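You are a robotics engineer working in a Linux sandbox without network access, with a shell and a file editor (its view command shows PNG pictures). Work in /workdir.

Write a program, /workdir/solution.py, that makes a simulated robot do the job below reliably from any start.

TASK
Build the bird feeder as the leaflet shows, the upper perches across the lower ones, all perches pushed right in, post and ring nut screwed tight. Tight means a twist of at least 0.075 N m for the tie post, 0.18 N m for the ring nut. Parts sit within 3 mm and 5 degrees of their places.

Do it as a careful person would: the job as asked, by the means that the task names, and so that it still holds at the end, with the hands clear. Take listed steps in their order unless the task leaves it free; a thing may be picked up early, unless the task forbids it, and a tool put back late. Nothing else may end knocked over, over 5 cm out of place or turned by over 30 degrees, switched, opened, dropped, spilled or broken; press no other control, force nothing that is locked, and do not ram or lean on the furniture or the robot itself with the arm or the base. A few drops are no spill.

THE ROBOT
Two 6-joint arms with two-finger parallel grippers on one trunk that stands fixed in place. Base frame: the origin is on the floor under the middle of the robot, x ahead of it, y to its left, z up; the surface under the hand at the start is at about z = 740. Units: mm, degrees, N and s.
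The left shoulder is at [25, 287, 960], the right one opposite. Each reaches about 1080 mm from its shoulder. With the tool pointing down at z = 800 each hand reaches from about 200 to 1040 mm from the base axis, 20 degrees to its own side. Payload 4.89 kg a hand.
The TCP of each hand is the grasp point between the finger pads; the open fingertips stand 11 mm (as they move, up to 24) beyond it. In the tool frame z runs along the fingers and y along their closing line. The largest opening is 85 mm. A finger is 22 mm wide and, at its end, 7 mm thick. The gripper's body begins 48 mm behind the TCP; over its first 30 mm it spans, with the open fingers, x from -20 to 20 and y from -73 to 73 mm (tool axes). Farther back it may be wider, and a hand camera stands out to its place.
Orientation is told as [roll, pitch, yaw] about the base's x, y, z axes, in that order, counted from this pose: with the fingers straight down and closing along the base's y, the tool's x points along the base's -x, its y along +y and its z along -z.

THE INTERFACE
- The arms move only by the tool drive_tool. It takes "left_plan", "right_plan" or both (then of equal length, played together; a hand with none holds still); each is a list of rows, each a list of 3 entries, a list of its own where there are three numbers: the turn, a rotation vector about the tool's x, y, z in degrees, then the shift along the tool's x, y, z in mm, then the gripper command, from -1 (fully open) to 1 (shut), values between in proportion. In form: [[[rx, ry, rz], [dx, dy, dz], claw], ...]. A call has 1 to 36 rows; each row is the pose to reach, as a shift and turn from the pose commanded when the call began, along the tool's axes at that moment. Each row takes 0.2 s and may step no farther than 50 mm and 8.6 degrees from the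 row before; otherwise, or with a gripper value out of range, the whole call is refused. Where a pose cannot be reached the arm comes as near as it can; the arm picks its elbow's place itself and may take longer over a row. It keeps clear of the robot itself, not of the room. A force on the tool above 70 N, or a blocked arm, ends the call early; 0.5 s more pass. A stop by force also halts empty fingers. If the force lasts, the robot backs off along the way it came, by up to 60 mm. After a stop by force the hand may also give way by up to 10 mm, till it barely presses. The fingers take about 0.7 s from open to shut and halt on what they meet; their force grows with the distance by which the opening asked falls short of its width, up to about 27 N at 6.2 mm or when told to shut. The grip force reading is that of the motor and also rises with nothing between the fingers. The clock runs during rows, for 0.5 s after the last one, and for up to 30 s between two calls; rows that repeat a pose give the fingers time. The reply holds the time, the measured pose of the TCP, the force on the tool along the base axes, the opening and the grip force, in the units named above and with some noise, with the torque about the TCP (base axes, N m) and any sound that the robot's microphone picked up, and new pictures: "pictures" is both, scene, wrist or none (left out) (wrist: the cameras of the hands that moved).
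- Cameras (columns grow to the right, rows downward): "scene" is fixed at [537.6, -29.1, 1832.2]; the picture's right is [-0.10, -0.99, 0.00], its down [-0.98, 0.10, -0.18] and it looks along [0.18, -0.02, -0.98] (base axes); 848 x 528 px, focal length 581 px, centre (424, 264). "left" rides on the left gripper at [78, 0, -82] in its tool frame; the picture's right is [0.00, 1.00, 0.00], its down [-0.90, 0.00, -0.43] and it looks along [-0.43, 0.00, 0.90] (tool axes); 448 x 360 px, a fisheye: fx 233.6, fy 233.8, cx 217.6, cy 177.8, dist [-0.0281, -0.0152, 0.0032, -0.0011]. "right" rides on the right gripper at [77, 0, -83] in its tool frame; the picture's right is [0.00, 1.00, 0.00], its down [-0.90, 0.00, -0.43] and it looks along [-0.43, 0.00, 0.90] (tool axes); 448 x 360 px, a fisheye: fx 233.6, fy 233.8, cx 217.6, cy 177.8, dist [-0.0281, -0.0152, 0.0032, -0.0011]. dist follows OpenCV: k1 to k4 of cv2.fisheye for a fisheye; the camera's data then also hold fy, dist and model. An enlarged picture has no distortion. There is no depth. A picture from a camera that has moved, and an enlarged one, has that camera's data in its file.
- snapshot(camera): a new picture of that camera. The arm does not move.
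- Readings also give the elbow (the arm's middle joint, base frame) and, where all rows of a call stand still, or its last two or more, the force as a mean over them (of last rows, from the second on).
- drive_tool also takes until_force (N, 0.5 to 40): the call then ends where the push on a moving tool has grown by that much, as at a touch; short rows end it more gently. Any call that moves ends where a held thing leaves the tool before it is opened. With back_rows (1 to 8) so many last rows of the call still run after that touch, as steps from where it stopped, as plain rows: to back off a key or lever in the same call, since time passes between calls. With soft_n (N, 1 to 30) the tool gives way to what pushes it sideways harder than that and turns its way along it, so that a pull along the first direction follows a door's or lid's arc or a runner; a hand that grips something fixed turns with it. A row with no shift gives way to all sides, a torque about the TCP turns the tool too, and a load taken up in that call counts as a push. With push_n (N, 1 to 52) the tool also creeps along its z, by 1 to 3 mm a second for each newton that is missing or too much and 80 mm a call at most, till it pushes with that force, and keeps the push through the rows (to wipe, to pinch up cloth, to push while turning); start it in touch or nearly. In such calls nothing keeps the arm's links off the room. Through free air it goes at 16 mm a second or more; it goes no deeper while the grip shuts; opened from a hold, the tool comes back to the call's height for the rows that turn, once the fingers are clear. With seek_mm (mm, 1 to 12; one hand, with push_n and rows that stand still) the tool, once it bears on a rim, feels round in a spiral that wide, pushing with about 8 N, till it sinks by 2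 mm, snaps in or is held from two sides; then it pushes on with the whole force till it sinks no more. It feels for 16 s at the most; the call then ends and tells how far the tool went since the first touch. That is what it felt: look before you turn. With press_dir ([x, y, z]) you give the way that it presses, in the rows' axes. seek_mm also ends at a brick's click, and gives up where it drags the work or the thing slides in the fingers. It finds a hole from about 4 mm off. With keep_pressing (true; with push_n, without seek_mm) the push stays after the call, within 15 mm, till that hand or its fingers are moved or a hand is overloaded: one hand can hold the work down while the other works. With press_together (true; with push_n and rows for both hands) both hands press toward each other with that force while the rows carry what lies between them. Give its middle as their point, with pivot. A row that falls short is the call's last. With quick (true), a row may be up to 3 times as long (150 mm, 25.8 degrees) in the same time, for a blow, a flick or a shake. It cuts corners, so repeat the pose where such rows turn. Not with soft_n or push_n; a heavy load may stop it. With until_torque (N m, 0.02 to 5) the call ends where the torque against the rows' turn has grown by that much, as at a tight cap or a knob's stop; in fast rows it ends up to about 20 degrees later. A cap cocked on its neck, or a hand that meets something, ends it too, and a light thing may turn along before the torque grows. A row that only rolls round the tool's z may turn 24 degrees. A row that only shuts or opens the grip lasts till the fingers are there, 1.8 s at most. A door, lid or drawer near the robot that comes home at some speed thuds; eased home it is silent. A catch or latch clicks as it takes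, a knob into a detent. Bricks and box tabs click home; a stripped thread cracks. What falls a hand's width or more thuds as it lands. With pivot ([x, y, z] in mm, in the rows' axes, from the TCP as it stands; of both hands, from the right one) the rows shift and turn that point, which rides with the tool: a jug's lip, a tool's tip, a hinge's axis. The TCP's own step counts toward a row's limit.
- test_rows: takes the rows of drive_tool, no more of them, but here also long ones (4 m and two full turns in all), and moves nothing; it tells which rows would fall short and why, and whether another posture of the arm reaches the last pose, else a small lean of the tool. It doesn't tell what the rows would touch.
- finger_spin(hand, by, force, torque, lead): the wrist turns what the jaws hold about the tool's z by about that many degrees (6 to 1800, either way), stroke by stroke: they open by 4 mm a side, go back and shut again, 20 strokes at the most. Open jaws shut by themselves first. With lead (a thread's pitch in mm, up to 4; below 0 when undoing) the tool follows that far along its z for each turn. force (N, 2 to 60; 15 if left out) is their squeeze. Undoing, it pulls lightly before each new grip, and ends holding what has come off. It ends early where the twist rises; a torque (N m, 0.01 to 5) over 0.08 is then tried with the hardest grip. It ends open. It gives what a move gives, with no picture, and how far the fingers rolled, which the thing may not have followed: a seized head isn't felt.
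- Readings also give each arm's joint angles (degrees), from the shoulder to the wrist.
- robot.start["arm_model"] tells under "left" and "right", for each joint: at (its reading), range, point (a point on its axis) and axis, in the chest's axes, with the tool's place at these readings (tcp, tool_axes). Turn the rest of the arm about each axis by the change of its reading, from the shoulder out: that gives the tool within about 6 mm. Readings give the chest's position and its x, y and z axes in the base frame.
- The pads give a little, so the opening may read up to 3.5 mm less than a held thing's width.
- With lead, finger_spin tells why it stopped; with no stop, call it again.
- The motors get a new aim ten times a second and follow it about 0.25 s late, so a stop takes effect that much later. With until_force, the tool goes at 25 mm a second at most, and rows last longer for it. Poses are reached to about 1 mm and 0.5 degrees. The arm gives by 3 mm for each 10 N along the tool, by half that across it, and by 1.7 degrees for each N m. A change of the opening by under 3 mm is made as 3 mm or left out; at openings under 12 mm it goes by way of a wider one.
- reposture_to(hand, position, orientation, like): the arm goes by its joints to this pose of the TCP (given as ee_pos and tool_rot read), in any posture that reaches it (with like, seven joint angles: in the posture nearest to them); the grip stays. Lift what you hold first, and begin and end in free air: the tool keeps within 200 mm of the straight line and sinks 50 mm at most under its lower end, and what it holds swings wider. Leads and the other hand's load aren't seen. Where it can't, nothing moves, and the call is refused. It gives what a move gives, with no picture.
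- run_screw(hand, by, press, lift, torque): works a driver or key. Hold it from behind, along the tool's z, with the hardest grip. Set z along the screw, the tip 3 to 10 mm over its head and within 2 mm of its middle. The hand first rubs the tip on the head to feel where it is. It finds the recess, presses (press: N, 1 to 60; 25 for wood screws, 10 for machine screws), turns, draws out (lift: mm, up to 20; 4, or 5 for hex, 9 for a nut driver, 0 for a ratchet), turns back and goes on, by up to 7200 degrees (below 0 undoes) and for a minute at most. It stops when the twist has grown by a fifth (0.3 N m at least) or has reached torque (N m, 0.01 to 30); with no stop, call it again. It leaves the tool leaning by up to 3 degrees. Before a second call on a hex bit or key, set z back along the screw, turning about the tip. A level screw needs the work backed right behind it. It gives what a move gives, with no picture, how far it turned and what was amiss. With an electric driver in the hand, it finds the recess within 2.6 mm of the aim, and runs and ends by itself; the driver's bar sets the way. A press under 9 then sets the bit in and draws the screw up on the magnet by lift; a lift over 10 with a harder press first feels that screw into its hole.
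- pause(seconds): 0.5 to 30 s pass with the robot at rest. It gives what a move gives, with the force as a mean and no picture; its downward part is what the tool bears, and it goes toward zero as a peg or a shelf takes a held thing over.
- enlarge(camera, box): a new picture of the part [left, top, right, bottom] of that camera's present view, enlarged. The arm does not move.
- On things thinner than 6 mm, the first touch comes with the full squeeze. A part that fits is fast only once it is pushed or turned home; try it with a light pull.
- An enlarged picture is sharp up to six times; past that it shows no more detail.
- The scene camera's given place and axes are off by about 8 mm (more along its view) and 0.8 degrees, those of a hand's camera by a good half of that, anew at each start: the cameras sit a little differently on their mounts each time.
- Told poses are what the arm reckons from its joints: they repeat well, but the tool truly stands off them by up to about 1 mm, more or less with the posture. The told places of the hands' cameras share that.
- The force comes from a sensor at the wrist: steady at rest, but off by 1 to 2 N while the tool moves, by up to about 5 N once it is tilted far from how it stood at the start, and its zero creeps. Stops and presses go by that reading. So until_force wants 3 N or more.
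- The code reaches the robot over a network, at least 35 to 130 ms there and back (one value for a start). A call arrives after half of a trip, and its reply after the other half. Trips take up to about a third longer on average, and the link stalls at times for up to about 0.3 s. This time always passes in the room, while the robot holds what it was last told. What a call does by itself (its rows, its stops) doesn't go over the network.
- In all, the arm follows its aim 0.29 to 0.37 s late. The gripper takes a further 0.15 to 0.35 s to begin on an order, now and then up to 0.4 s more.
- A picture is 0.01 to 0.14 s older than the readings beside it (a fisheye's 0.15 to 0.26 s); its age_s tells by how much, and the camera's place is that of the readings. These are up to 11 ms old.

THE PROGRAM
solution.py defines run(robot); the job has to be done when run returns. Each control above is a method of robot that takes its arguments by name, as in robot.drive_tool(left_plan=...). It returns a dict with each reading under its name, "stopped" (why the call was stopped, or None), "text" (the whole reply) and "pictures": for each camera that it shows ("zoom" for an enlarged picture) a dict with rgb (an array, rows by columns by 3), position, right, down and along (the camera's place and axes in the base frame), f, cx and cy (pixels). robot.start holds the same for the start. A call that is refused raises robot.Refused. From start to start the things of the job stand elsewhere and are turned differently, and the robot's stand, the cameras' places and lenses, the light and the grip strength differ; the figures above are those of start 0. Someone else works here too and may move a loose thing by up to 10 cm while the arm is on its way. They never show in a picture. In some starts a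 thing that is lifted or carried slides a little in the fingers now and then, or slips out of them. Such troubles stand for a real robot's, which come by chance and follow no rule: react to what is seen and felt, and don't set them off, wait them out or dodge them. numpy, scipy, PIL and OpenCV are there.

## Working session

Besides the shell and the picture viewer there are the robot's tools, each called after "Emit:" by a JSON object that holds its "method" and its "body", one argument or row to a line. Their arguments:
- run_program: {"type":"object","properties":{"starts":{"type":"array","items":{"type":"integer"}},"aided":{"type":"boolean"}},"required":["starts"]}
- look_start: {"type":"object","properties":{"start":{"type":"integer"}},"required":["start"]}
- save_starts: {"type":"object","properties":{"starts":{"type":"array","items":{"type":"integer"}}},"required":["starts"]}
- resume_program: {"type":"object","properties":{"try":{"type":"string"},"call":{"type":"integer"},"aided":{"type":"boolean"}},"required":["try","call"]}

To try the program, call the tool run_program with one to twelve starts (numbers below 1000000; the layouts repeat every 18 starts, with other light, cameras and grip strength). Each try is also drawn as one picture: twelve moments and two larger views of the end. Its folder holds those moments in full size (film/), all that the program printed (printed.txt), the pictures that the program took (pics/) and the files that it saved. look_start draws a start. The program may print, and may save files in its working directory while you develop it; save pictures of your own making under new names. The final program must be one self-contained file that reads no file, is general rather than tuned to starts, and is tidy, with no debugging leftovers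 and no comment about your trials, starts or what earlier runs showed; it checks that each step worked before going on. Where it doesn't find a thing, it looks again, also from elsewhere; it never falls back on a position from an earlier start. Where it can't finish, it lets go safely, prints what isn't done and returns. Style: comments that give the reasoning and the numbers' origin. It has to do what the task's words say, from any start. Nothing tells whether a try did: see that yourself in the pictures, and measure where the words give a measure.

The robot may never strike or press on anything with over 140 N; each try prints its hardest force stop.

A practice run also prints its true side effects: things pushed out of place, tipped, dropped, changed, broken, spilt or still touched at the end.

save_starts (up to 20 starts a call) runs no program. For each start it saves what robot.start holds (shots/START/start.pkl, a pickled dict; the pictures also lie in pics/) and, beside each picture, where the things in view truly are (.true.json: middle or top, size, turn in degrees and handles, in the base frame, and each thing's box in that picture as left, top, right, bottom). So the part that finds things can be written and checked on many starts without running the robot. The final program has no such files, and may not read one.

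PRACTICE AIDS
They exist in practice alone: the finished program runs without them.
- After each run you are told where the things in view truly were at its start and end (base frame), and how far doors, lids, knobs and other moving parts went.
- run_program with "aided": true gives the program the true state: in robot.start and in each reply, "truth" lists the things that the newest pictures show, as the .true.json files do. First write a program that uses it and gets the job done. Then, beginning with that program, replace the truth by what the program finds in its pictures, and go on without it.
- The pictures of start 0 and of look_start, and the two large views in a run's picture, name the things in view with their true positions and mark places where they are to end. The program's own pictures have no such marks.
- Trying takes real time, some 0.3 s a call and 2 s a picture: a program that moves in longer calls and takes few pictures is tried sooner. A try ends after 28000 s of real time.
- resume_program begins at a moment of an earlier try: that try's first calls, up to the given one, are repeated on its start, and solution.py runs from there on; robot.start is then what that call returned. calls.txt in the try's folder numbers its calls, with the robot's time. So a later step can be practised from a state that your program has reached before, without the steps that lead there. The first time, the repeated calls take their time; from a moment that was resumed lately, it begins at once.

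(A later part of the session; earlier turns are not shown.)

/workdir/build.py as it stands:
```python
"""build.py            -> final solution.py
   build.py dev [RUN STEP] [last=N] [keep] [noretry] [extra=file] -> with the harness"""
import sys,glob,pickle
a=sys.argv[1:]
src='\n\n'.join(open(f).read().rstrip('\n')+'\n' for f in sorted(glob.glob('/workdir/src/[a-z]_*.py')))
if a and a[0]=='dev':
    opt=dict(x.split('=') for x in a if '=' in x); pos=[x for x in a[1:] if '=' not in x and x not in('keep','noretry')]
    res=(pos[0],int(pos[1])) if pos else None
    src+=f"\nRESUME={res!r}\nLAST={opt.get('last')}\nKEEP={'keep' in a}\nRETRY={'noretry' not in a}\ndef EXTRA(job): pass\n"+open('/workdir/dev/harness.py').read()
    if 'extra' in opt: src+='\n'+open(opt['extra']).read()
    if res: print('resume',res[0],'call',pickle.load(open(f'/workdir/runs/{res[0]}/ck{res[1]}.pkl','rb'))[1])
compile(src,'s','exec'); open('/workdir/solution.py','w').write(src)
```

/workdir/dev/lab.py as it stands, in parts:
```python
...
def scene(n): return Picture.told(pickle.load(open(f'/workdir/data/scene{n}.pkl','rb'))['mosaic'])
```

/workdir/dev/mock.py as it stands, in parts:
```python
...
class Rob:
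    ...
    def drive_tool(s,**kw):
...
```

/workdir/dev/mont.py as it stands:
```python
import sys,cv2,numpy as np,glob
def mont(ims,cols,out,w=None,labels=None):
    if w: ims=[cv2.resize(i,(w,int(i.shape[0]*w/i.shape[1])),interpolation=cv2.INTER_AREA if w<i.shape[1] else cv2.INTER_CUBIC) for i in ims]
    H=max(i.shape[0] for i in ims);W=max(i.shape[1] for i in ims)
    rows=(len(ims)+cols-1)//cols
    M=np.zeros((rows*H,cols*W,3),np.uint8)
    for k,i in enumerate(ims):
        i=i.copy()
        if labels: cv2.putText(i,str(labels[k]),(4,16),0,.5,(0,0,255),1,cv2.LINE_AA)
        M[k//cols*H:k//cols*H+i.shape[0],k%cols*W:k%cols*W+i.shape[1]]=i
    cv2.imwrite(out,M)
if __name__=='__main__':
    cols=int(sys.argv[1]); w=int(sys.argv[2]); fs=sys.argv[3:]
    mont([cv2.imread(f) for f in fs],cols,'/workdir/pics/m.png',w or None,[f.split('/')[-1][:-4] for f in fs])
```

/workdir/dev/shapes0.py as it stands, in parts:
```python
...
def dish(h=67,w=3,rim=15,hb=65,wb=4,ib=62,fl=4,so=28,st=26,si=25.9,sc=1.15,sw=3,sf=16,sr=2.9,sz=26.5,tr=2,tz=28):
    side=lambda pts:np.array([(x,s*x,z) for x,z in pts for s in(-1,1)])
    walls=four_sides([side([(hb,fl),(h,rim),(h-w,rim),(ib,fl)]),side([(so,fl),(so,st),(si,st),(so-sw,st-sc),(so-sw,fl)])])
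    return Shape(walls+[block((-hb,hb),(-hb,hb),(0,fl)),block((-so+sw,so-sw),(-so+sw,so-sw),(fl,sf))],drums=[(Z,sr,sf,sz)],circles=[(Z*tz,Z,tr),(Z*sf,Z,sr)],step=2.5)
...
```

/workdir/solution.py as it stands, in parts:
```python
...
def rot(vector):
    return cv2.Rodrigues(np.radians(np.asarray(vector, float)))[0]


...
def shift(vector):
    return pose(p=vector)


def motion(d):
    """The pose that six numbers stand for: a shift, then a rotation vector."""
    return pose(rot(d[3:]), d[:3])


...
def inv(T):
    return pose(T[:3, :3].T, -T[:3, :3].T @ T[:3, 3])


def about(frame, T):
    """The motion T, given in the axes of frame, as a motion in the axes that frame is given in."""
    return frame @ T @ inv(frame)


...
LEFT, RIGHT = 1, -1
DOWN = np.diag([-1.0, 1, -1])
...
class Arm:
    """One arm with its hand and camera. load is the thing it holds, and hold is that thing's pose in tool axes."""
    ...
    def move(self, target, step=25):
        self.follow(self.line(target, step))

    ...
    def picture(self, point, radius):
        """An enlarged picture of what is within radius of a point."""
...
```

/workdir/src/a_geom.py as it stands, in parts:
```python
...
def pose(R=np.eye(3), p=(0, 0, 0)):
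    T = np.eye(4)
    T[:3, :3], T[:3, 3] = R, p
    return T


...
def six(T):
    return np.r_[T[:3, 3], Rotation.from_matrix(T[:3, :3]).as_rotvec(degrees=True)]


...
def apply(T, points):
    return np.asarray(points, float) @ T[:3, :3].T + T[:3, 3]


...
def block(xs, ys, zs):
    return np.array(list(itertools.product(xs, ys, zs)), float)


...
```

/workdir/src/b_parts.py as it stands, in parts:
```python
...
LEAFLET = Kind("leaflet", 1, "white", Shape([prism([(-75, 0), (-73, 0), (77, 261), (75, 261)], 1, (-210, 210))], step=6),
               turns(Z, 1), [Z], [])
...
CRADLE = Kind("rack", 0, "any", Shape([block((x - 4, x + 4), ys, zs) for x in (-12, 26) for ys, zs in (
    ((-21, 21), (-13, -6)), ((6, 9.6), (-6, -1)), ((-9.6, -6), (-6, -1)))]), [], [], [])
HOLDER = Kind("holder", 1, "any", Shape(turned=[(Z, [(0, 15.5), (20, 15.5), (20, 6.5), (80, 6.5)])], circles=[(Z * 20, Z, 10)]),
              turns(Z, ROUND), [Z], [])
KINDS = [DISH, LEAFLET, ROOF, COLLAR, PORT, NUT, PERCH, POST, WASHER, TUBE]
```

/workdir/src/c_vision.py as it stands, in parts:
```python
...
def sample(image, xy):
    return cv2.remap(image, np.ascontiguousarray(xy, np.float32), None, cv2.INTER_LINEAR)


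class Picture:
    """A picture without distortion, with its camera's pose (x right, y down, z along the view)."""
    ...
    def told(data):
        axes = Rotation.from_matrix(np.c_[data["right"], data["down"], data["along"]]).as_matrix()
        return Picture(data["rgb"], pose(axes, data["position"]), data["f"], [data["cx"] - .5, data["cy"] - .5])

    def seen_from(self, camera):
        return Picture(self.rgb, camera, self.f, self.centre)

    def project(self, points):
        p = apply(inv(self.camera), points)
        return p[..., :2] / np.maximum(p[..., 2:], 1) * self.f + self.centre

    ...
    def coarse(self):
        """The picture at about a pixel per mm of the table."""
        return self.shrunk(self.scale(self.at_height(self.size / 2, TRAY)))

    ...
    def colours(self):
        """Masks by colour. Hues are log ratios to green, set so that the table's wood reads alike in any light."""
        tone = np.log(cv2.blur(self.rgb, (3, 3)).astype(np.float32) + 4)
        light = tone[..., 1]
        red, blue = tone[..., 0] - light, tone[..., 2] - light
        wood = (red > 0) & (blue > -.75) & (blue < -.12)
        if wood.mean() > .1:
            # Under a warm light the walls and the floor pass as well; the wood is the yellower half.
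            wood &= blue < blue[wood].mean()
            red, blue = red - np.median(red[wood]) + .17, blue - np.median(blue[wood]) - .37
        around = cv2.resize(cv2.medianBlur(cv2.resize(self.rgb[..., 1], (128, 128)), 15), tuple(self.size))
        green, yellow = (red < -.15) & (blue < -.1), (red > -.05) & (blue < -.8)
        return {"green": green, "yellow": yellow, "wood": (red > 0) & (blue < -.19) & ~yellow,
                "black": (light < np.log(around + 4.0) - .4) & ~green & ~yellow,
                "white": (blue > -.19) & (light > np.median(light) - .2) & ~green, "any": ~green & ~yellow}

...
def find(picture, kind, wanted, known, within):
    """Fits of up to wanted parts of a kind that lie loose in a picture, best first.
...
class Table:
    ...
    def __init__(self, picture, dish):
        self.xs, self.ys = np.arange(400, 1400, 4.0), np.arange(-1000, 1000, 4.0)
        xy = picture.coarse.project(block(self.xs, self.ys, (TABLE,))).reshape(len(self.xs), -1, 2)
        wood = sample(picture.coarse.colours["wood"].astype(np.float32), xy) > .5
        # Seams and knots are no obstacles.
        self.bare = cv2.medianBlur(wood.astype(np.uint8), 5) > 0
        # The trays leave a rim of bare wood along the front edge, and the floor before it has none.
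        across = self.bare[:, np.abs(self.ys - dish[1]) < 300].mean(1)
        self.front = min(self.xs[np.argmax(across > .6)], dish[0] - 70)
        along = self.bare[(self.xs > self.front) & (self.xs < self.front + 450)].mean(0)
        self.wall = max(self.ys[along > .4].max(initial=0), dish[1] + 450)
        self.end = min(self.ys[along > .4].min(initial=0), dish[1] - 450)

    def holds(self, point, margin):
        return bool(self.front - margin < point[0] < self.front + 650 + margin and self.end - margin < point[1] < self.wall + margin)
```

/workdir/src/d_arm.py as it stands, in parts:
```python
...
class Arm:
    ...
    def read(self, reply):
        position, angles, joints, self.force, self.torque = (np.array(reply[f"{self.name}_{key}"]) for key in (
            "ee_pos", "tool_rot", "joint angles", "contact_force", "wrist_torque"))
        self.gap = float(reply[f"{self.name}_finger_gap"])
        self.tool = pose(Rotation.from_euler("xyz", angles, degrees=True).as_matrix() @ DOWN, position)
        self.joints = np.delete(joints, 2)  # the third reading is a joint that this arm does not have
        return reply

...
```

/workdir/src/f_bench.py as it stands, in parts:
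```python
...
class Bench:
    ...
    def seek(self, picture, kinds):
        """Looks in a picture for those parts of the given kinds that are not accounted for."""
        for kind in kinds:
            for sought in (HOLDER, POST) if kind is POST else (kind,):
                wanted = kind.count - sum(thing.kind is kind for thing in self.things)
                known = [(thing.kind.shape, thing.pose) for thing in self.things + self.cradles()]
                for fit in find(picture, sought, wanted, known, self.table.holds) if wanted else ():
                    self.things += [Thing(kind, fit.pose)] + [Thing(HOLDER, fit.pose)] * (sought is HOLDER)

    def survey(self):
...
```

```bash
cd /workdir && head -60 runs/012_start0/log.txt | sed -E 's/(left|right) joints allow.*//' | cut -c1-170 | grep -E "fit|recog|===" ; cat > dev/ck.py <<'EOF'
"""load a checkpoint offline"""
from lab import *
import lab
_KINDS = {k.name + str(k.count): k for k in KINDS + [HOLDER, CRADLE]}
def _unflat(o, memo):
    if o[0] == '@robot': return None
    if o[0] == '@kind': return _KINDS[o[1]]
    if o[0] == '@ref': return memo[o[1]]
    if o[0] == '@obj':
        x = memo[o[1]] = object.__new__(getattr(lab,o[2]))
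        for k, v in o[3].items(): setattr(x, k, _unflat(v, memo))
        return x
    if o[0] == '@seq': return {'list': list, 'tuple': tuple}[o[1]](_unflat(v, memo) for v in o[2])
    return o[1]
def load(run,k): return _unflat(pickle.load(open(f'/workdir/runs/{run}/ck{k}.pkl','rb'))[2],{})
EOF
cd dev && python3 -c "
from ck import *
j=load('012_start0',1)
for t in j.things: print(t.kind.name,t.middle,t.pose[2,:3])
print(j.table.front,j.table.wall,j.table.end,six(j.scene_fix))
im=(j.table.bare*255).astype(np.uint8)[::-1,::-1]; cv2.imwrite('../pics/bare.png',cv2.resize(im,None,fx=2,fy=2))
"
```

```text
=== 0 look over the table call 0 real 0s
  recognised dish 0.57 at [777.6   3.8 754.6] up [ 0. -0.  1.]
  #20 fit dish 0.62 n1073 at [777.7   3.9 754.6] moved [-0.1 -0.  -0.   0.1  0.4  0. ] vs truth [-14.3   0.9   0.6] 0.2s
  recognised leaflet 0.43 at [1142.4  554.   862.7] up [-0. -0.  1.]
  recognised leaflet 0.45 at [831.9 547.1 871.3] up [-0.  0.  1.]
  recognised leaflet 0.42 at [ 879.5 -557.6  868.9] up [0. 0. 1.]
  recognised leaflet 0.46 at [840.7 692.1 885.7] up [ 0. -0.  1.]
  recognised leaflet 0.46 at [ 872.2 -555.8  871.7] up [0. 0. 1.]
  recognised leaflet 0.44 at [797.5 547.8 872.7] up [-0.  0.  1.]
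  recognised leaflet 0.51 at [ 847.9 -557.3  869.4] up [0. 0. 1.]
  recognised holder 0.58 at [ 763.3 -402.2  785.6] up [ 0. -0.  1.]
  #22 fit dish 0.58 n1104 at [800.9  10.4 751.5] moved [23.4  6.6 -2.5  0.1 -0.5  0.1] vs truth [ 8.9  7.4 -2.5] 0.2s
  #24 fit dish 0.60 n1023 at [799.7  11.4 755.5] moved [-1.2  1.   4.1  0.3  0.1 -0.4] vs truth [7.7 8.4 1.5] 0.2s
  #26 fit dish 0.59 n1166 at [783.6   6.6 752.8] moved [-16.3  -4.8  -2.8  -0.1   0.9   0. ] vs truth [-8.4  3.6 -1.2] 0.2s
  #28 fit dish 0.58 n1024 at [790.9  -7.7 755.3] moved [  7.4 -14.6   2.5  -0.9  -0.2  -0.1] vs truth [ -1.1 -10.7   1.3] 0.2s
  #30 fit dish 0.55 n1072 at [792.4  -6.4 747.6] moved [ 1.5  1.4 -7.6 -0.1 -0.   0.1] vs truth [ 0.4 -9.4 -6.4] 0.2s
  #33 fit dish 0.49 n1072 at [792.2   5.1 750.4] moved [14.6  1.1 -3.6 -0.4  0.  -0.3] vs truth [ 0.2  2.1 -3.6] 0.2s
  #35 fit dish 0.57 n1021 at [791.8   2.4 750.5] moved [-0.5 -2.7  0.2  0.1  0.1 -0.1] vs truth [-0.2 -0.6 -3.5] 0.2s
  #37 fit dish 0.57 n1115 at [793.1   4.5 750.3] moved [ 1.3  2.3 -0.2  0.5 -0.   0.1] vs truth [ 1.1  1.5 -3.7] 0.2s
  #39 fit dish 0.56 n1023 at [793.9   3.9 750.7] moved [ 0.8 -0.6  0.4 -0.2 -0.2 -0.1] vs truth [ 1.9  0.9 -3.3] 0.2s
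  #41 fit dish 0.59 n1083 at [794.7   1.7 751.6] moved [ 0.9 -2.3  0.8 -0.1 -0.2  0.1] vs truth [ 2.7 -1.3 -2.4] 0.2s
  #41 fit dish 0.62 n1073 at [777.6   3.9 754.1] moved [-0.1  0.   0.1  0.   0.1  0.3] vs truth [-14.4   0.9   0.1] 0.2s
  recognised leaflet 0.43 at [1160.6  551.5  862.7] up [-0. -0.  1.]
  recognised leaflet 0.43 at [849.9 546.5 872.9] up [-0.  0.  1.]
  recognised leaflet 0.43 at [ 892.2 -559.   868.7] up [0. 0. 1.]
  recognised leaflet 0.44 at [1132.   552.   861.9] up [-0. -0.  1.]
  recognised leaflet 0.45 at [ 884.9 -557.3  871.8] up [0. 0. 1.]
  recognised leaflet 0.44 at [827.  546.7 872.6] up [-0.  0.  1.]
  recognised leaflet 0.51 at [ 860.5 -558.7  869.4] up [0. 0. 1.]
  recognised roof 0.56 at [ 941.8 -343.6  762.5] up [-0.2 -0.   1. ]
  recognised collar 0.33 at [1073.6 -176.   774.2] up [-0.1  1.   0. ]
  recognised collar 0.59 at [874.7 361.4 782.9] up [0. 0. 1.]
  recognised collar 0.61 at [882.3 210.8 779.8] up [-0.  0.  1.]
  recognised port 0.74 at [700.6 374.7 764.2] up [ 0. -0.  1.]
  recognised port 0.60 at [714.5 117.7 757.5] up [1. 0. 0.]
  recognised port 0.70 at [784.3 350.6 763.8] up [ 0. -0.  1.]
  recognised port 0.60 at [681.   86.6 756.3] up [0. 0. 1.]
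  recognised ring nut 0.61 at [ 679.5 -333.9  757.6] up [ 1.  -0.1 -0. ]
  recognised perch 0.66 at [ 704.1 -249.4  758.9] up [-0. -0.  1.]
  recognised perch 0.32 at [695.2 620.4 759.9] up [-0.  0.  1.]
  recognised perch 0.67 at [ 662.2 -253.3  759.5] up [-0. -0.  1.]
  recognised perch 0.67 at [ 746.2 -245.6  758.4] up [-0. -0.  1.]
  recognised perch 0.68 at [ 787.9 -241.5  759.1] up [-0. -0.  1.]
  recognised holder 0.58 at [ 776.7 -403.   785.7] up [ 0. -0.  1.]
  recognised washer 0.67 at [ 766.8 -360.6  750.7] up [-0.  0.  1.]
dish [793.13   2.98 754.02] [0. 0. 1.]
leaflet [ 860.49 -558.66  869.4 ] [0.02 0.   1.  ]
roof [ 941.78 -343.62  762.46] [-0.21 -0.04  0.98]
collar [882.32 210.83 779.75] [-0.  0.  1.]
collar [874.73 361.38 782.88] [0. 0. 1.]
port [700.58 374.66 764.21] [ 0. -0.  1.]
port [784.32 350.63 763.84] [ 0. -0.  1.]
port [714.54 117.66 757.45] [1.   0.01 0.  ]
port [681.02  86.56 756.32] [0. 0. 1.]
ring nut [ 679.46 -333.86  757.63] [ 1.   -0.09 -0.02]
perch [ 787.92 -241.54  759.12] [-0.02 -0.    1.  ]
perch [ 662.16 -253.28  759.5 ] [-0.04 -0.    1.  ]
perch [ 746.15 -245.62  758.36] [-0.02 -0.    1.  ]
perch [ 704.13 -249.38  758.92] [-0.02 -0.    1.  ]
post [ 776.4  -402.76  862.66] [ 0. -0.  1.]
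holder [ 776.73 -403.03  785.66] [ 0. -0.  1.]
washer [ 766.76 -360.61  750.67] [-0.01  0.    1.  ]
tube [773.17 280.26 769.77] [ 0. -0.  1.]
tube [755.22 193.97 769.22] [0. 0. 1.]
576.0 632.0 -648.0 [22.16  1.39 -7.54 -0.13 -0.51 -0.3 ]
```

View /workdir/pics/bare.png

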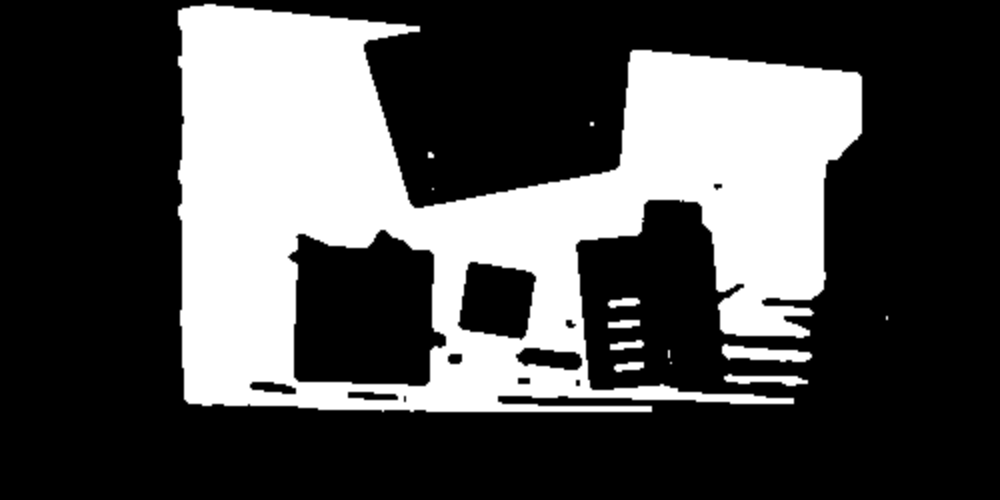

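```bash
cd /workdir/dev && cat mont.py && python3 -c "
from lab import *
ims=[]
for n in range(18):
    F=pickle.load(open(f'../data/found{n}.pkl','rb')); d=F[0][1]; L=[T for nm,T in F if nm=='leaflet']
    print(n,d[:2,3].round(),(apply(L[0],LEAFLET.shape.middle)-d[:3,3]).round() if L else None, six(L[0])[5].round() if L else '')
    ims.append(cv2.resize(scene(n).rgb[:,:,::-1],(480,299),interpolation=cv2.INTER_AREA))
cv2.imwrite('../pics/all18.jpg',np.vstack([np.hstack(ims[i:i+3]) for i in range(0,18,3)]))
"
```

```text
import sys,cv2,numpy as np,glob
def mont(ims,cols,out,w=None,labels=None):
    if w: ims=[cv2.resize(i,(w,int(i.shape[0]*w/i.shape[1])),interpolation=cv2.INTER_AREA if w<i.shape[1] else cv2.INTER_CUBIC) for i in ims]
    H=max(i.shape[0] for i in ims);W=max(i.shape[1] for i in ims)
    rows=(len(ims)+cols-1)//cols
    M=np.zeros((rows*H,cols*W,3),np.uint8)
    for k,i in enumerate(ims):
        i=i.copy()
        if labels: cv2.putText(i,str(labels[k]),(4,16),0,.5,(0,0,255),1,cv2.LINE_AA)
        M[k//cols*H:k//cols*H+i.shape[0],k%cols*W:k%cols*W+i.shape[1]]=i
    cv2.imwrite(out,M)
if __name__=='__main__':
    cols=int(sys.argv[1]); w=int(sys.argv[2]); fs=sys.argv[3:]
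    mont([cv2.imread(f) for f in fs],cols,'/workdir/pics/m.png',w or None,[f.split('/')[-1][:-4] for f in fs])
0 [792.   3.] [ -28. -565.  142.] 91.0
1 [839.  72.] [270. -26. 130.] -1.0
2 [777.  -8.] [281.  98. 138.] -1.0
3 [804.   1.] [ 261. -595.  132.] 90.0
4 [791.   7.] [259.  74. 136.] -0.0
5 [795. -15.] [262.  80. 142.] 7.0
6 [ 874. -126.] [ 243. -613.  137.] 90.0
7 [841. -91.] [305.  74. 123.] -1.0
8 [763. -71.] [299.  60. 135.] 0.0
9 [854.  10.] [326. -81. 139.] -2.0
10 [ 819. -130.] [274. 109. 141.] 1.0
11 [870.  24.] [242. -24. 136.] 10.0
12 [761.  72.] [291.  43. 133.] -2.0
13 [818.   4.] [276.  -1. 121.] 2.0
14 [903. 119.] [269.  75. 129.] -2.0
15 [782.  47.] [297.  12. 137.] 8.0
16 [820.  45.] [254. -86. 119.] 3.0
17 [ 813. -138.] [261.  56. 141.] 13.0
```

View /workdir/pics/all18.jpg

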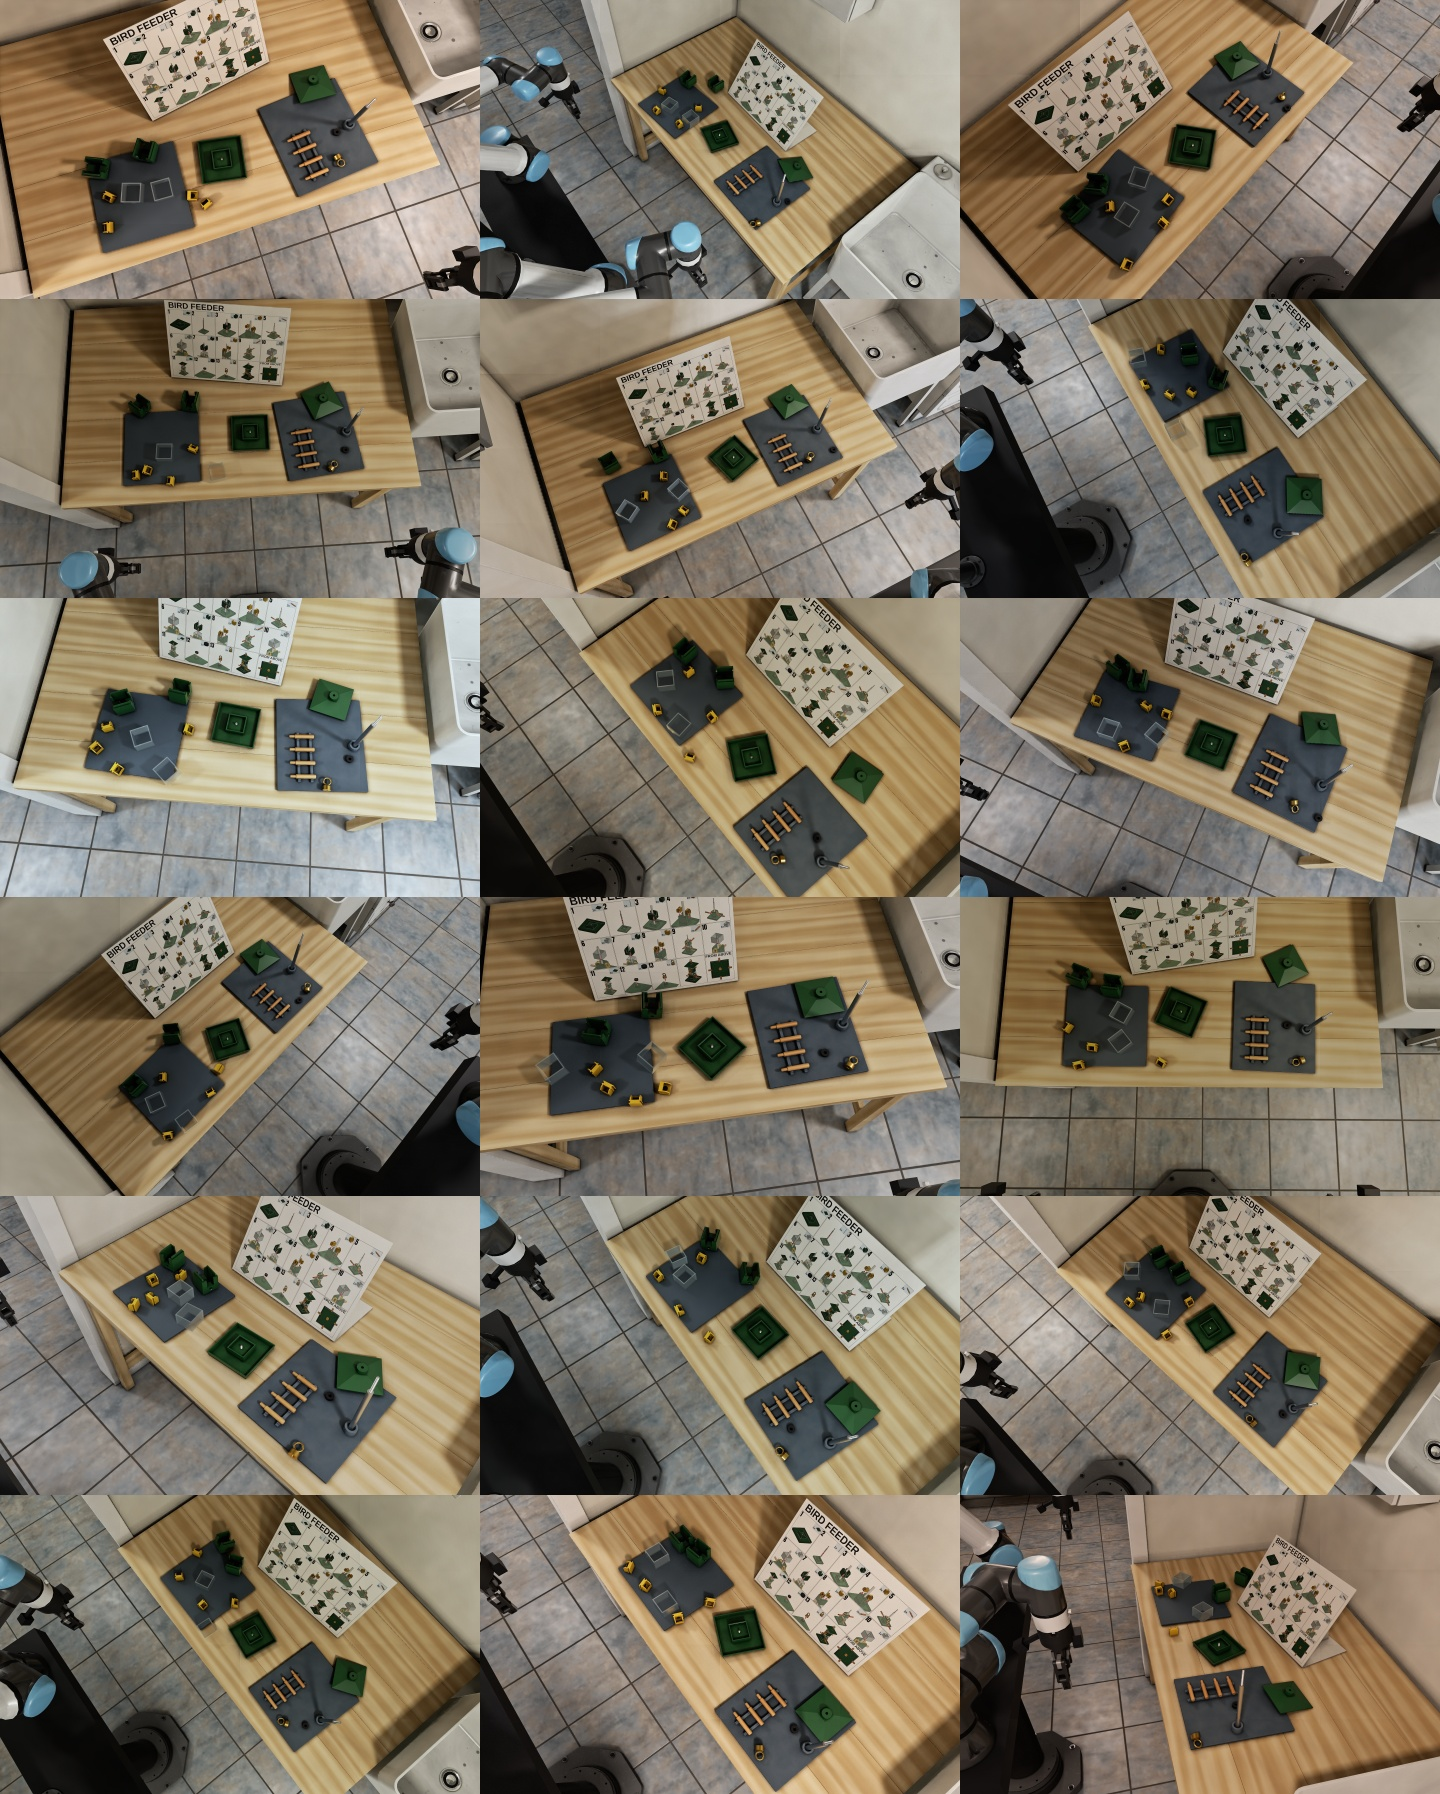

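```bash
cd /workdir/dev && ls ../runs/012_start0/pics | head -8; cat ../runs/012_start0/pics/$(ls ../runs/012_start0/pics | grep json | sed -n 5p); cat >> lab.py <<'EOF'
def runpic(run,stem):
    d=json.load(open(f'/workdir/runs/{run}/pics/{stem}.json')); rgb=cv2.imread(f'/workdir/runs/{run}/pics/{stem}.png')[:,:,::-1].copy()
    return d,rgb
EOF
```

```text
000_left.json
000_left.png
000_right.json
000_right.png
000_scene.json
000_scene.png
006_zoom.json
006_zoom.png
{"position": [537.6, -29.1, 1832.2], "right": [-0.1004, -0.9949, 0.0], "down": [-0.9781, 0.0987, -0.1834], "along": [0.1825, -0.0184, -0.983], "f": 2323.2, "cx": 848.0, "cy": 1056.0, "age_s": 0.037}
```

```bash
cd /workdir/dev && cat >> lab.py <<'EOF'
def runmosaic(run,k=0):
    st=sorted(f[:-5] for f in os.listdir(f'/workdir/runs/{run}/pics') if f.endswith('zoom.json'))
    firsts=[i for i,s in enumerate(st) if (lambda d:d['position'][2]>1300 and d['cx']>700 and d['cy']>900 and d['cx']>max(json.load(open(f'/workdir/runs/{run}/pics/{q}.json'))['cx'] for q in st[i+1:i+2] or [s])-1e9)(json.load(open(f'/workdir/runs/{run}/pics/{s}.json')))]
    sc=[s for s in st if json.load(open(f'/workdir/runs/{run}/pics/{s}.json'))['position'][2]>1300][16*k:16*k+16]
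    t=[runpic(run,s) for s in sc]
    return Picture.told({**t[0][0],'rgb':np.vstack([np.hstack([x[1] for x in t[4*j:4*j+4]]) for j in range(4)])})
EOF
ls ../runs/012_start0/pics | grep json | head -30 | tr '\n' ' '; sed -n 1,8p ../runs/012_start0/calls.txt | cut -c1-150
```

```text
000_left.json 000_right.json 000_scene.json 006_zoom.json 007_zoom.json 008_zoom.json 009_zoom.json 010_zoom.json 011_zoom.json 012_zoom.json 013_zoom.json 014_zoom.json 015_zoom.json 016_zoom.json 017_zoom.json 018_zoom.json 019_zoom.json 020_zoom.json 021_zoom.json 024_zoom.json 026_zoom.json 029_zoom.json 031_zoom.json 034_zoom.json 038_zoom.json 041_zoom.json 043_zoom.json 046_zoom.json 048_zoom.json 055_zoom.json 1 2.9 s drive_tool
2 4.8 s drive_tool
3 8.0 s drive_tool
4 9.4 s drive_tool
5 9.5 s enlarge
6 9.6 s enlarge
7 9.7 s enlarge
8 9.9 s enlarge
```

```bash
cd /workdir/dev && python3 - <<'EOF'
s=open('lab.py').read()
a=s.index("    firsts=[i for"); b=s.index("    sc=[s for s in st")
open('lab.py','w').write(s[:a]+s[b:])
EOF
python3 -c "
from lab import *
P=pickle.load(open('../data/poses.pkl','rb'))
def maps(c):
    tone = np.log(cv2.blur(c.rgb, (3, 3)).astype(np.float32) + 4)
    light = tone[..., 1]; red, blue = tone[..., 0] - light, tone[..., 2] - light
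    wood = (red > 0) & (blue > -.75) & (blue < -.12); wood &= blue < blue[wood].mean()
    return light-np.median(light[wood]), red - np.median(red[wood]) + .17, blue - np.median(blue[wood]) - .37
for n in [-1]+list(range(18)):
    p=runmosaic('012_start0') if n<0 else scene(n).seen_from(P[n][0])
    F=pickle.load(open(f'../data/found{max(n,0)}.pkl','rb')); d=F[0][1][:3,3]
    c=p.coarse; L,R,B=maps(c)
    def at(pts): xy=c.project(pts)[None]; return [sample(m,xy)[0] for m in (L,R,B)]
    w=at(block(np.arange(-180,-90,3.)+d[0],np.arange(-60,60,3.)+d[1],(740,)))
    pe=[T for nm,T in F if nm=='perch']; m=np.mean([T[:3,3] for T in pe],0)
    t=at(block(np.arange(-60,60,3.)+m[0],np.arange(-80,-55,3.)+m[1],(749,)))
    print(n,'wood',*[np.percentile(x,[3,50,97]) for x in w],'tray',*[np.percentile(x,[10,50,90]) for x in t])
"
```

```text
-1 wood [0.11 0.23 0.28] [0.07 0.09 0.14] [-0.35 -0.22 -0.18] tray [-1.1  -0.39 -0.34] [-0.07 -0.05 -0.04] [-0.01  0.03  0.04]
0 wood [0.21 0.4  0.47] [0.03 0.07 0.12] [-0.35 -0.26 -0.2 ] tray [-1.06 -0.34 -0.29] [-0.14 -0.12 -0.1 ] [0.08 0.1  0.11]
1 wood [0.15 0.26 0.34] [0.09 0.11 0.16] [-0.38 -0.3  -0.24] tray [-0.59 -0.53 -0.49] [-0.17 -0.15 -0.14] [0.1  0.11 0.12]
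2 wood [0.17 0.28 0.38] [0.07 0.11 0.15] [-0.37 -0.29 -0.23] tray [-0.47 -0.43 -0.39] [-0.14 -0.12 -0.11] [0.08 0.09 0.1 ]
3 wood [0.13 0.29 0.35] [0.08 0.1  0.16] [-0.38 -0.27 -0.24] tray [-0.62 -0.52 -0.48] [-0.14 -0.12 -0.11] [0.07 0.09 0.1 ]
4 wood [0.25 0.36 0.42] [0.06 0.08 0.14] [-0.37 -0.26 -0.21] tray [-0.81 -0.39 -0.34] [-0.12 -0.1   0.07] [-0.3   0.06  0.07]
5 wood [0.23 0.39 0.49] [0.07 0.09 0.15] [-0.34 -0.25 -0.21] tray [-1.42 -0.43 -0.38] [-0.19 -0.17 -0.15] [0.12 0.14 0.15]
6 wood [0.21 0.32 0.36] [0.06 0.07 0.12] [-0.33 -0.21 -0.17] tray [-0.41 -0.31 -0.27] [-0.12 -0.11 -0.09] [0.07 0.07 0.08]
7 wood [0.06 0.19 0.24] [0.08 0.1  0.17] [-0.39 -0.28 -0.24] tray [-1.39 -0.57 -0.51] [-0.1  -0.09 -0.03] [-0.05  0.05  0.06]
8 wood [0.26 0.36 0.44] [0.07 0.11 0.16] [-0.36 -0.27 -0.22] tray [-0.45 -0.37 -0.31] [-0.15 -0.13 -0.12] [0.09 0.1  0.11]
9 wood [0.2  0.37 0.48] [0.06 0.1  0.15] [-0.36 -0.29 -0.21] tray [-0.42 -0.38 -0.34] [-0.16 -0.15 -0.13] [0.09 0.1  0.12]
10 wood [0.28 0.4  0.48] [0.06 0.09 0.14] [-0.35 -0.26 -0.2 ] tray [-0.43 -0.35 -0.31] [-0.17 -0.15 -0.14] [0.11 0.12 0.13]
11 wood [-0.14  0.2   0.25] [0.09 0.11 0.23] [-0.51 -0.28 -0.22] tray [-0.54 -0.49 -0.45] [-0.09 -0.07 -0.05] [0.03 0.04 0.05]
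12 wood [0.12 0.2  0.26] [0.08 0.1  0.14] [-0.35 -0.25 -0.19] tray [-0.54 -0.47 -0.44] [-0.12 -0.1  -0.08] [0.05 0.06 0.07]
13 wood [0.09 0.23 0.29] [0.09 0.11 0.17] [-0.38 -0.28 -0.22] tray [-1.43 -0.52 -0.47] [-0.14 -0.12 -0.01] [0.01 0.08 0.09]
14 wood [0.21 0.33 0.38] [0.06 0.08 0.14] [-0.37 -0.27 -0.23] tray [-0.58 -0.5  -0.46] [-0.14 -0.12 -0.1 ] [0.06 0.07 0.09]
15 wood [0.08 0.2  0.29] [0.09 0.12 0.17] [-0.39 -0.31 -0.25] tray [-0.65 -0.59 -0.53] [-0.15 -0.13 -0.11] [0.07 0.08 0.09]
16 wood [0.07 0.22 0.26] [0.08 0.1  0.16] [-0.37 -0.27 -0.23] tray [-0.83 -0.52 -0.48] [-0.13 -0.11 -0.09] [0.06 0.08 0.09]
17 wood [0.01 0.17 0.22] [0.1  0.12 0.18] [-0.39 -0.29 -0.26] tray [-0.87 -0.65 -0.6 ] [-0.12 -0.1  -0.09] [0.05 0.07 0.08]
```

```bash
cd /workdir && python3 - <<'EOF'
s=open('src/c_vision.py').read()
s=s.replace('''"white": (blue > -.19) & (light > np.median(light) - .2) & ~green, "any": ~green & ~yellow}''',
'''"white": (blue > -.19) & (light > np.median(light) - .2) & ~green, "grey": blue > -.09, "any": ~green & ~yellow}''')
a=s.index('        wood = sample(picture.coarse.colours["wood"]'); b=s.index('        self.wall = max(')
s=s[:a]+'''        # Seams and knots are no obstacles, hence the median.
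        wood, grey = (cv2.medianBlur(sample(picture.coarse.colours[name].astype(np.uint8), xy), 5) > 0 for name in ("wood", "grey"))
        self.bare = ~grey
        # The trays leave a rim of bare wood along the front edge, and the floor before it has none.
        across = wood[:, np.abs(self.ys - dish[1]) < 300].mean(1)
        self.front = min(self.xs[np.argmax(across > .6)], dish[0] - 70)
        along = wood[(self.xs > self.front) & (self.xs < self.front + 450)].mean(0)
'''+s[b:]
open('src/c_vision.py','w').write(s)
s=open('src/f_bench.py').read()
s=s.replace('''        """Looks in a picture for those parts of the given kinds that are not accounted for."""
        for kind in kinds:
''','''        """Looks in a picture for those parts of the given kinds that are not accounted for."""
        def in_the_middle(point, margin):
            # Walls and the sink beside the table are as white as the leaflet.
            return self.table.holds(point, margin) and self.table.end + 250 < point[1] < self.table.wall - 250

        for kind in kinds:
            within = in_the_middle if kind is LEAFLET else self.table.holds
''').replace("find(picture, sought, wanted, known, self.table.holds) if wanted","find(picture, sought, wanted, known, within) if wanted")
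open('src/f_bench.py','w').write(s)
EOF
cat > dev/x1.py <<'EOF'
def run(robot):
    a=Arm(robot,RIGHT)
    a.move(pose(rot(X*45)@rot(Z*90)@DOWN,[700,-60,1000]),40)
    a.move(a.tool@shift(Z*10))
    C=a.tool.copy(); B=C.copy()
    def go(d,n=2,rep=1,**o):
        nonlocal C
        T=about(shift(C[:3,3]),motion(np.array(d,float)))@C; w=six(inv(C)@T)
        rows=[w*(k+1)/n for k in range(n)]+[w]*rep
        a.read(robot.drive_tool(right_plan=[[r[3:].tolist(),r[:3].tolist(),-1] for r in rows],**o)); C=T
        print(d,n,rep,o or '','err',(a.tool[:3,3]-C[:3,3]).round(1),six(a.tool@inv(C))[3:].round(1))
    for d in ([0,0,0],[0,0,-5],[0,0,-5],[0,0,0],[0,0,5],[0,0,5],[.3,0,0],[.3,0,0],[.3,0,0],[-.3,0,0],[-.3,0,0],[-.3,0,0],[0,1,0],[0,1,0],[0,-1,0],[0,-1,0],[0,0,-1],[0,0,-1],[0,0,1],[0,0,1]): go(d+[0,0,0],1,1)
    for d in ([0,0,-5],[0,0,-5],[0,0,5],[0,0,5]): go(d+[0,0,0],2,8)
    for d in ([0,0,-15],[0,0,15],[0,0,-15],[0,0,15]): go(d+[0,0,0],12,1,until_force=8)
    for d in ([1,0,0],[-1,0,0],[0,1,0],[0,-1,0],[0,0,1],[0,0,-1]): go([0,0,0]+d,1,1)
    a.read(robot.pause(seconds=3)); print((a.tool[:3,3]-C[:3,3]).round(1))
EOF
python3 build.py && cat dev/x1.py >> solution.py
```

```text
(no output)
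```

Emit:
{"method": "run_program", "body": {
  "starts": [0],
  "aided": true
}}

```text
start 0: the program ran to its end; ended at 64 s after 37 calls; force stops 0; side effects: none; picture: runs/013_start0/film.png
truly, at the start (base frame, mm): seed dish middle [792.0, 3.0, 754.0], turned -99.0 degrees; port collar middle [874.0, 362.0, 781.0], turned 66.0 degrees; feeding port middle [783.0, 351.0, 763.0], turned 136.0 degrees; perch middle [661.0, -253.0, 762.0], turned -85.0 degrees; feeding port middle [680.0, 87.0, 754.0], turned 24.0 degrees; perch middle [703.0, -249.0, 762.0], turned -85.0 degrees; seed tube middle [772.0, 281.0, 769.0], turned 72.0 degrees; port collar middle [881.0, 211.0, 781.0], turned -30.0 degrees; feeding port middle [700.0, 375.0, 763.0], turned 79.0 degrees; perch middle [745.0, -245.0, 762.0], turned -85.0 degrees; feeding port middle [715.0, 118.0, 752.0], turned 38.0 degrees; perch middle [787.0, -241.0, 762.0], turned -85.0 degrees; seed tube middle [754.0, 194.0, 769.0], turned -92.0 degrees; feeder roof middle [940.0, -343.0, 765.0], turned 176.0 degrees; rain washer middle [766.0, -360.0, 753.0], turned -103.0 degrees; tie post middle [776.0, -402.0, 866.0], turned -85.0 degrees
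truly, at the end (base frame, mm): seed dish middle [792.0, 3.0, 754.0], turned -99.0 degrees; port collar middle [874.0, 362.0, 781.0], turned 66.0 degrees; feeding port middle [783.0, 351.0, 763.0], turned 136.0 degrees; perch middle [661.0, -253.0, 762.0], turned -85.0 degrees; feeding port middle [680.0, 87.0, 754.0], turned 24.0 degrees; perch middle [703.0, -249.0, 762.0], turned -85.0 degrees; seed tube middle [772.0, 281.0, 769.0], turned 72.0 degrees; port collar middle [881.0, 211.0, 781.0], turned -30.0 degrees; feeding port middle [700.0, 375.0, 763.0], turned 79.0 degrees; perch middle [745.0, -245.0, 762.0], turned -85.0 degrees; feeding port middle [715.0, 118.0, 752.0], turned 38.0 degrees; perch middle [787.0, -241.0, 762.0], turned -85.0 degrees; seed tube middle [754.0, 194.0, 769.0], turned -92.0 degrees; feeder roof middle [940.0, -343.0, 765.0], turned 176.0 degrees; rain washer middle [766.0, -360.0, 753.0], turned -103.0 degrees; tie post middle [776.0, -402.0, 866.0], turned -85.0 degrees
[0, 0, 0, 0, 0, 0] 1 1  err [ 0.  -0.1  0.1] [0. 0. 0.]
[0, 0, -5, 0, 0, 0] 1 1  err [-0.2 -0.1  0. ] [-0.  -0.   0.1]
[0, 0, -5, 0, 0, 0] 1 1  err [-0.2 -0.1 -0.1] [0. 0. 0.]
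[0, 0, 0, 0, 0, 0] 1 1  err [-0.1 -0.1 -0.1] [0. 0. 0.]
[0, 0, 5, 0, 0, 0] 1 1  err [-0.2  0.1 -0.1] [0. 0. 0.]
[0, 0, 5, 0, 0, 0] 1 1  err [-0.1  0.1 -0.5] [0. 0. 0.]
[0.3, 0, 0, 0, 0, 0] 1 1  err [-0.4  0.1 -0.4] [0. 0. 0.]
[0.3, 0, 0, 0, 0, 0] 1 1  err [ 0.1 -0.2 -0.4] [0. 0. 0.]
[0.3, 0, 0, 0, 0, 0] 1 1  err [-0.3 -0.1 -0.3] [0. 0. 0.]
[-0.3, 0, 0, 0, 0, 0] 1 1  err [ 0.  -0.1 -0.4] [0. 0. 0.]
[-0.3, 0, 0, 0, 0, 0] 1 1  err [ 0.3 -0.2 -0.4] [0. 0. 0.]
[-0.3, 0, 0, 0, 0, 0] 1 1  err [-0.6 -0.1 -0.2] [0. 0. 0.]
[0, 1, 0, 0, 0, 0] 1 1  err [-0.5  0.  -0.3] [0. 0. 0.]
[0, 1, 0, 0, 0, 0] 1 1  err [-0.3  0.1 -0.4] [-0.  -0.   0.1]
[0, -1, 0, 0, 0, 0] 1 1  err [-0.5  0.1 -0.5] [0. 0. 0.]
[0, -1, 0, 0, 0, 0] 1 1  err [-0.8  0.3 -0.5] [0. 0. 0.]
[0, 0, -1, 0, 0, 0] 1 1  err [-0.7  0.1 -0.3] [0. 0. 0.]
[0, 0, -1, 0, 0, 0] 1 1  err [-0.7  0.1 -0.4] [0. 0. 0.]
[0, 0, 1, 0, 0, 0] 1 1  err [-0.4  0.  -0.4] [0. 0. 0.]
[0, 0, 1, 0, 0, 0] 1 1  err [-0.5  0.2 -0.2] [0. 0. 0.]
[0, 0, -5, 0, 0, 0] 2 8  err [-0.4  0.2 -0.3] [0. 0. 0.]
[0, 0, -5, 0, 0, 0] 2 8  err [-0.5  0.3  0.1] [0. 0. 0.]
[0, 0, 5, 0, 0, 0] 2 8  err [-0.2  0.1 -0.1] [0. 0. 0.]
[0, 0, 5, 0, 0, 0] 2 8  err [-0.2  0.1 -0.6] [0. 0. 0.]
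[0, 0, -15, 0, 0, 0] 12 1 {'until_force': 8} err [ 0.   0.3 -0.5] [0. 0. 0.]
[0, 0, 15, 0, 0, 0] 12 1 {'until_force': 8} err [-0.4  0.2 -0.5] [0. 0. 0.]
[0, 0, -15, 0, 0, 0] 12 1 {'until_force': 8} err [-0.2  0.5 -0.5] [0. 0. 0.]
[0, 0, 15, 0, 0, 0] 12 1 {'until_force': 8} err [-0.1  0.5 -0.6] [0. 0. 0.]
[0, 0, 0, 1, 0, 0] 1 1  err [ 0.   0.4 -0.4] [-0.2 -0.1  0.1]
[0, 0, 0, -1, 0, 0] 1 1  err [-0.1  0.6 -0.5] [-0.2 -0.  -0. ]
[0, 0, 0, 0, 1, 0] 1 1  err [ 0.   0.6 -0.2] [0.  0.1 0. ]
[0, 0, 0, 0, -1, 0] 1 1  err [-0.2  0.6 -0.4] [-0.2  0.1  0. ]
[0, 0, 0, 0, 0, 1] 1 1  err [ 0.   0.6 -0.2] [-0.1  0.1  0.1]
[0, 0, 0, 0, 0, -1] 1 1  err [-0.2  0.6 -0.4] [-0.1  0.1  0. ]
[-0.2  0.6 -0.3]
```

```bash
cd /workdir && cat > dev/x2.py <<'EOF'
def run(robot):
    S=robot.start
    def tool(r,n='right'): return pose(Rotation.from_euler("xyz", r[n+'_tool_rot'], degrees=True).as_matrix() @ DOWN, r[n+'_ee_pos'])
    def show(r):
        print(r['time_s'],r['right_ee_pos'],r['right_contact_force'],r['stopped'],[l for l in r['text'].split('\n') if l.strip() and not l.startswith(('left','right_','chest','time','truth')) and 'joints allow' not in l],[(t['name'],t['centre']) for t in r.get('truth') or [] if t['name'] in('tie post','seed dish')])
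    T=tool(S); d=(T[:3,:3].T@-Z).tolist()
    r=robot.drive_tool(right_plan=[[[0,0,0],[0,0,0],1]]*2,push_n=10,seek_mm=4,press_dir=d,pictures='wrist'); show(r)
    r=robot.drive_tool(right_plan=[[[0,0,0],[0,0,0],1]]*3); show(r)
    r=robot.drive_tool(right_plan=[[[0,0,0],[0,0,0],.4]],pictures='both'); show(r)
EOF
python3 build.py && cat dev/x2.py >> solution.py
```

```text
(no output)
```

Emit:
{"method": "resume_program", "body": {
  "try": "012_start0",
  "call": 82,
  "aided": true
}}

```text
start 0: the program ran to its end; ended at 183 s after 3 calls; force stops 0; side effects: bf dish is still touched; picture: runs/014_start0/film.png
truly, at the start (base frame, mm): seed dish middle [792.0, 3.0, 754.0], turned -99.0 degrees; port collar middle [874.0, 362.0, 781.0], turned 66.0 degrees; feeding port middle [783.0, 351.0, 763.0], turned 136.0 degrees; perch middle [661.0, -253.0, 762.0], turned -85.0 degrees; feeding port middle [680.0, 87.0, 754.0], turned 24.0 degrees; perch middle [703.0, -249.0, 762.0], turned -85.0 degrees; seed tube middle [772.0, 281.0, 769.0], turned 72.0 degrees; port collar middle [881.0, 211.0, 781.0], turned -30.0 degrees; feeding port middle [700.0, 375.0, 763.0], turned 79.0 degrees; perch middle [745.0, -245.0, 762.0], turned -85.0 degrees; feeding port middle [715.0, 118.0, 752.0], turned 38.0 degrees; perch middle [787.0, -241.0, 762.0], turned -85.0 degrees; seed tube middle [754.0, 194.0, 769.0], turned -92.0 degrees; feeder roof middle [940.0, -343.0, 765.0], turned 176.0 degrees; rain washer middle [766.0, -360.0, 753.0], turned -103.0 degrees; tie post middle [776.0, -402.0, 866.0], turned -85.0 degrees
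truly, at the end (base frame, mm): seed dish middle [800.0, -18.0, 755.0], turned -90.0 degrees; port collar middle [874.0, 362.0, 781.0], turned 66.0 degrees; feeding port middle [783.0, 351.0, 763.0], turned 136.0 degrees; perch middle [661.0, -253.0, 762.0], turned -85.0 degrees; feeding port middle [680.0, 87.0, 754.0], turned 24.0 degrees; perch middle [703.0, -249.0, 762.0], turned -85.0 degrees; seed tube middle [772.0, 281.0, 769.0], turned 72.0 degrees; port collar middle [881.0, 211.0, 781.0], turned -30.0 degrees; feeding port middle [700.0, 375.0, 763.0], turned 79.0 degrees; perch middle [745.0, -245.0, 762.0], turned -85.0 degrees; feeding port middle [715.0, 118.0, 752.0], turned 38.0 degrees; perch middle [787.0, -241.0, 762.0], turned -85.0 degrees; seed tube middle [754.0, 194.0, 769.0], turned -92.0 degrees; feeder roof middle [940.0, -343.0, 765.0], turned 176.0 degrees; rain washer middle [766.0, -360.0, 753.0], turned -103.0 degrees; tie post middle [800.0, -20.0, 878.0], turned 24.0 degrees
180.7 [799.8, -26.5, 885.7] [-0.4, 1.1, -0.5] stopped in row 2 (right hand): it sank and bears again, or is held from two sides; the commanded pose is now the measured one ['the right tool went since the first touch: [0.6, -3.0, -7.5]', 'stopped in row 2 (right hand): it sank and bears again, or is held from two sides; the commanded pose is now the measured one'] [('seed dish', [800.0, -18.0, 756.0]), ('tie post', [800.0, -21.0, 878.0])]
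182.1 [799.9, -26.5, 885.7] [0.2, 1.0, -1.7] None [] [('seed dish', [800.0, -18.0, 755.0]), ('tie post', [800.0, -21.0, 878.0])]
183.4 [800.0, -26.5, 885.7] [-0.1, 0.6, -1.7] None [] [('seed dish', [800.0, -18.0, 755.0]), ('tie post', [800.0, -20.0, 878.0])]
```

```bash
cd /workdir && ls runs | tail -4 && wc -l src/*.py && ls runs/014_start0/pics && grep -n "in_the_middle\|grey" src/*.py
```

```text
011_start0
012_start0
013_start0
014_start0
  193 src/a_geom.py
   80 src/b_parts.py
  363 src/c_vision.py
  166 src/d_arm.py
  263 src/e_plan.py
  306 src/f_bench.py
  230 src/g_job.py
 1601 total
102_right.json
102_right.png
105_right.json
105_right.png
105_scene.json
105_scene.png
src/c_vision.py:99:                "white": (blue > -.19) & (light > np.median(light) - .2) & ~green, "grey": blue > -.09, "any": ~green & ~yellow}
src/c_vision.py:353:        wood, grey = (cv2.medianBlur(sample(picture.coarse.colours[name].astype(np.uint8), xy), 5) > 0 for name in ("wood", "grey"))
src/c_vision.py:354:        self.bare = ~grey
src/f_bench.py:105:        def in_the_middle(point, margin):
src/f_bench.py:110:            within = in_the_middle if kind is LEAFLET else self.table.holds
```

```bash
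cd /workdir && python3 dev/mont.py 3 448 runs/014_start0/pics/102_right.png runs/012_start0/fits/0079_post.jpg runs/012_start0/fits/0080_dish.jpg
```

```text
(no output)
```

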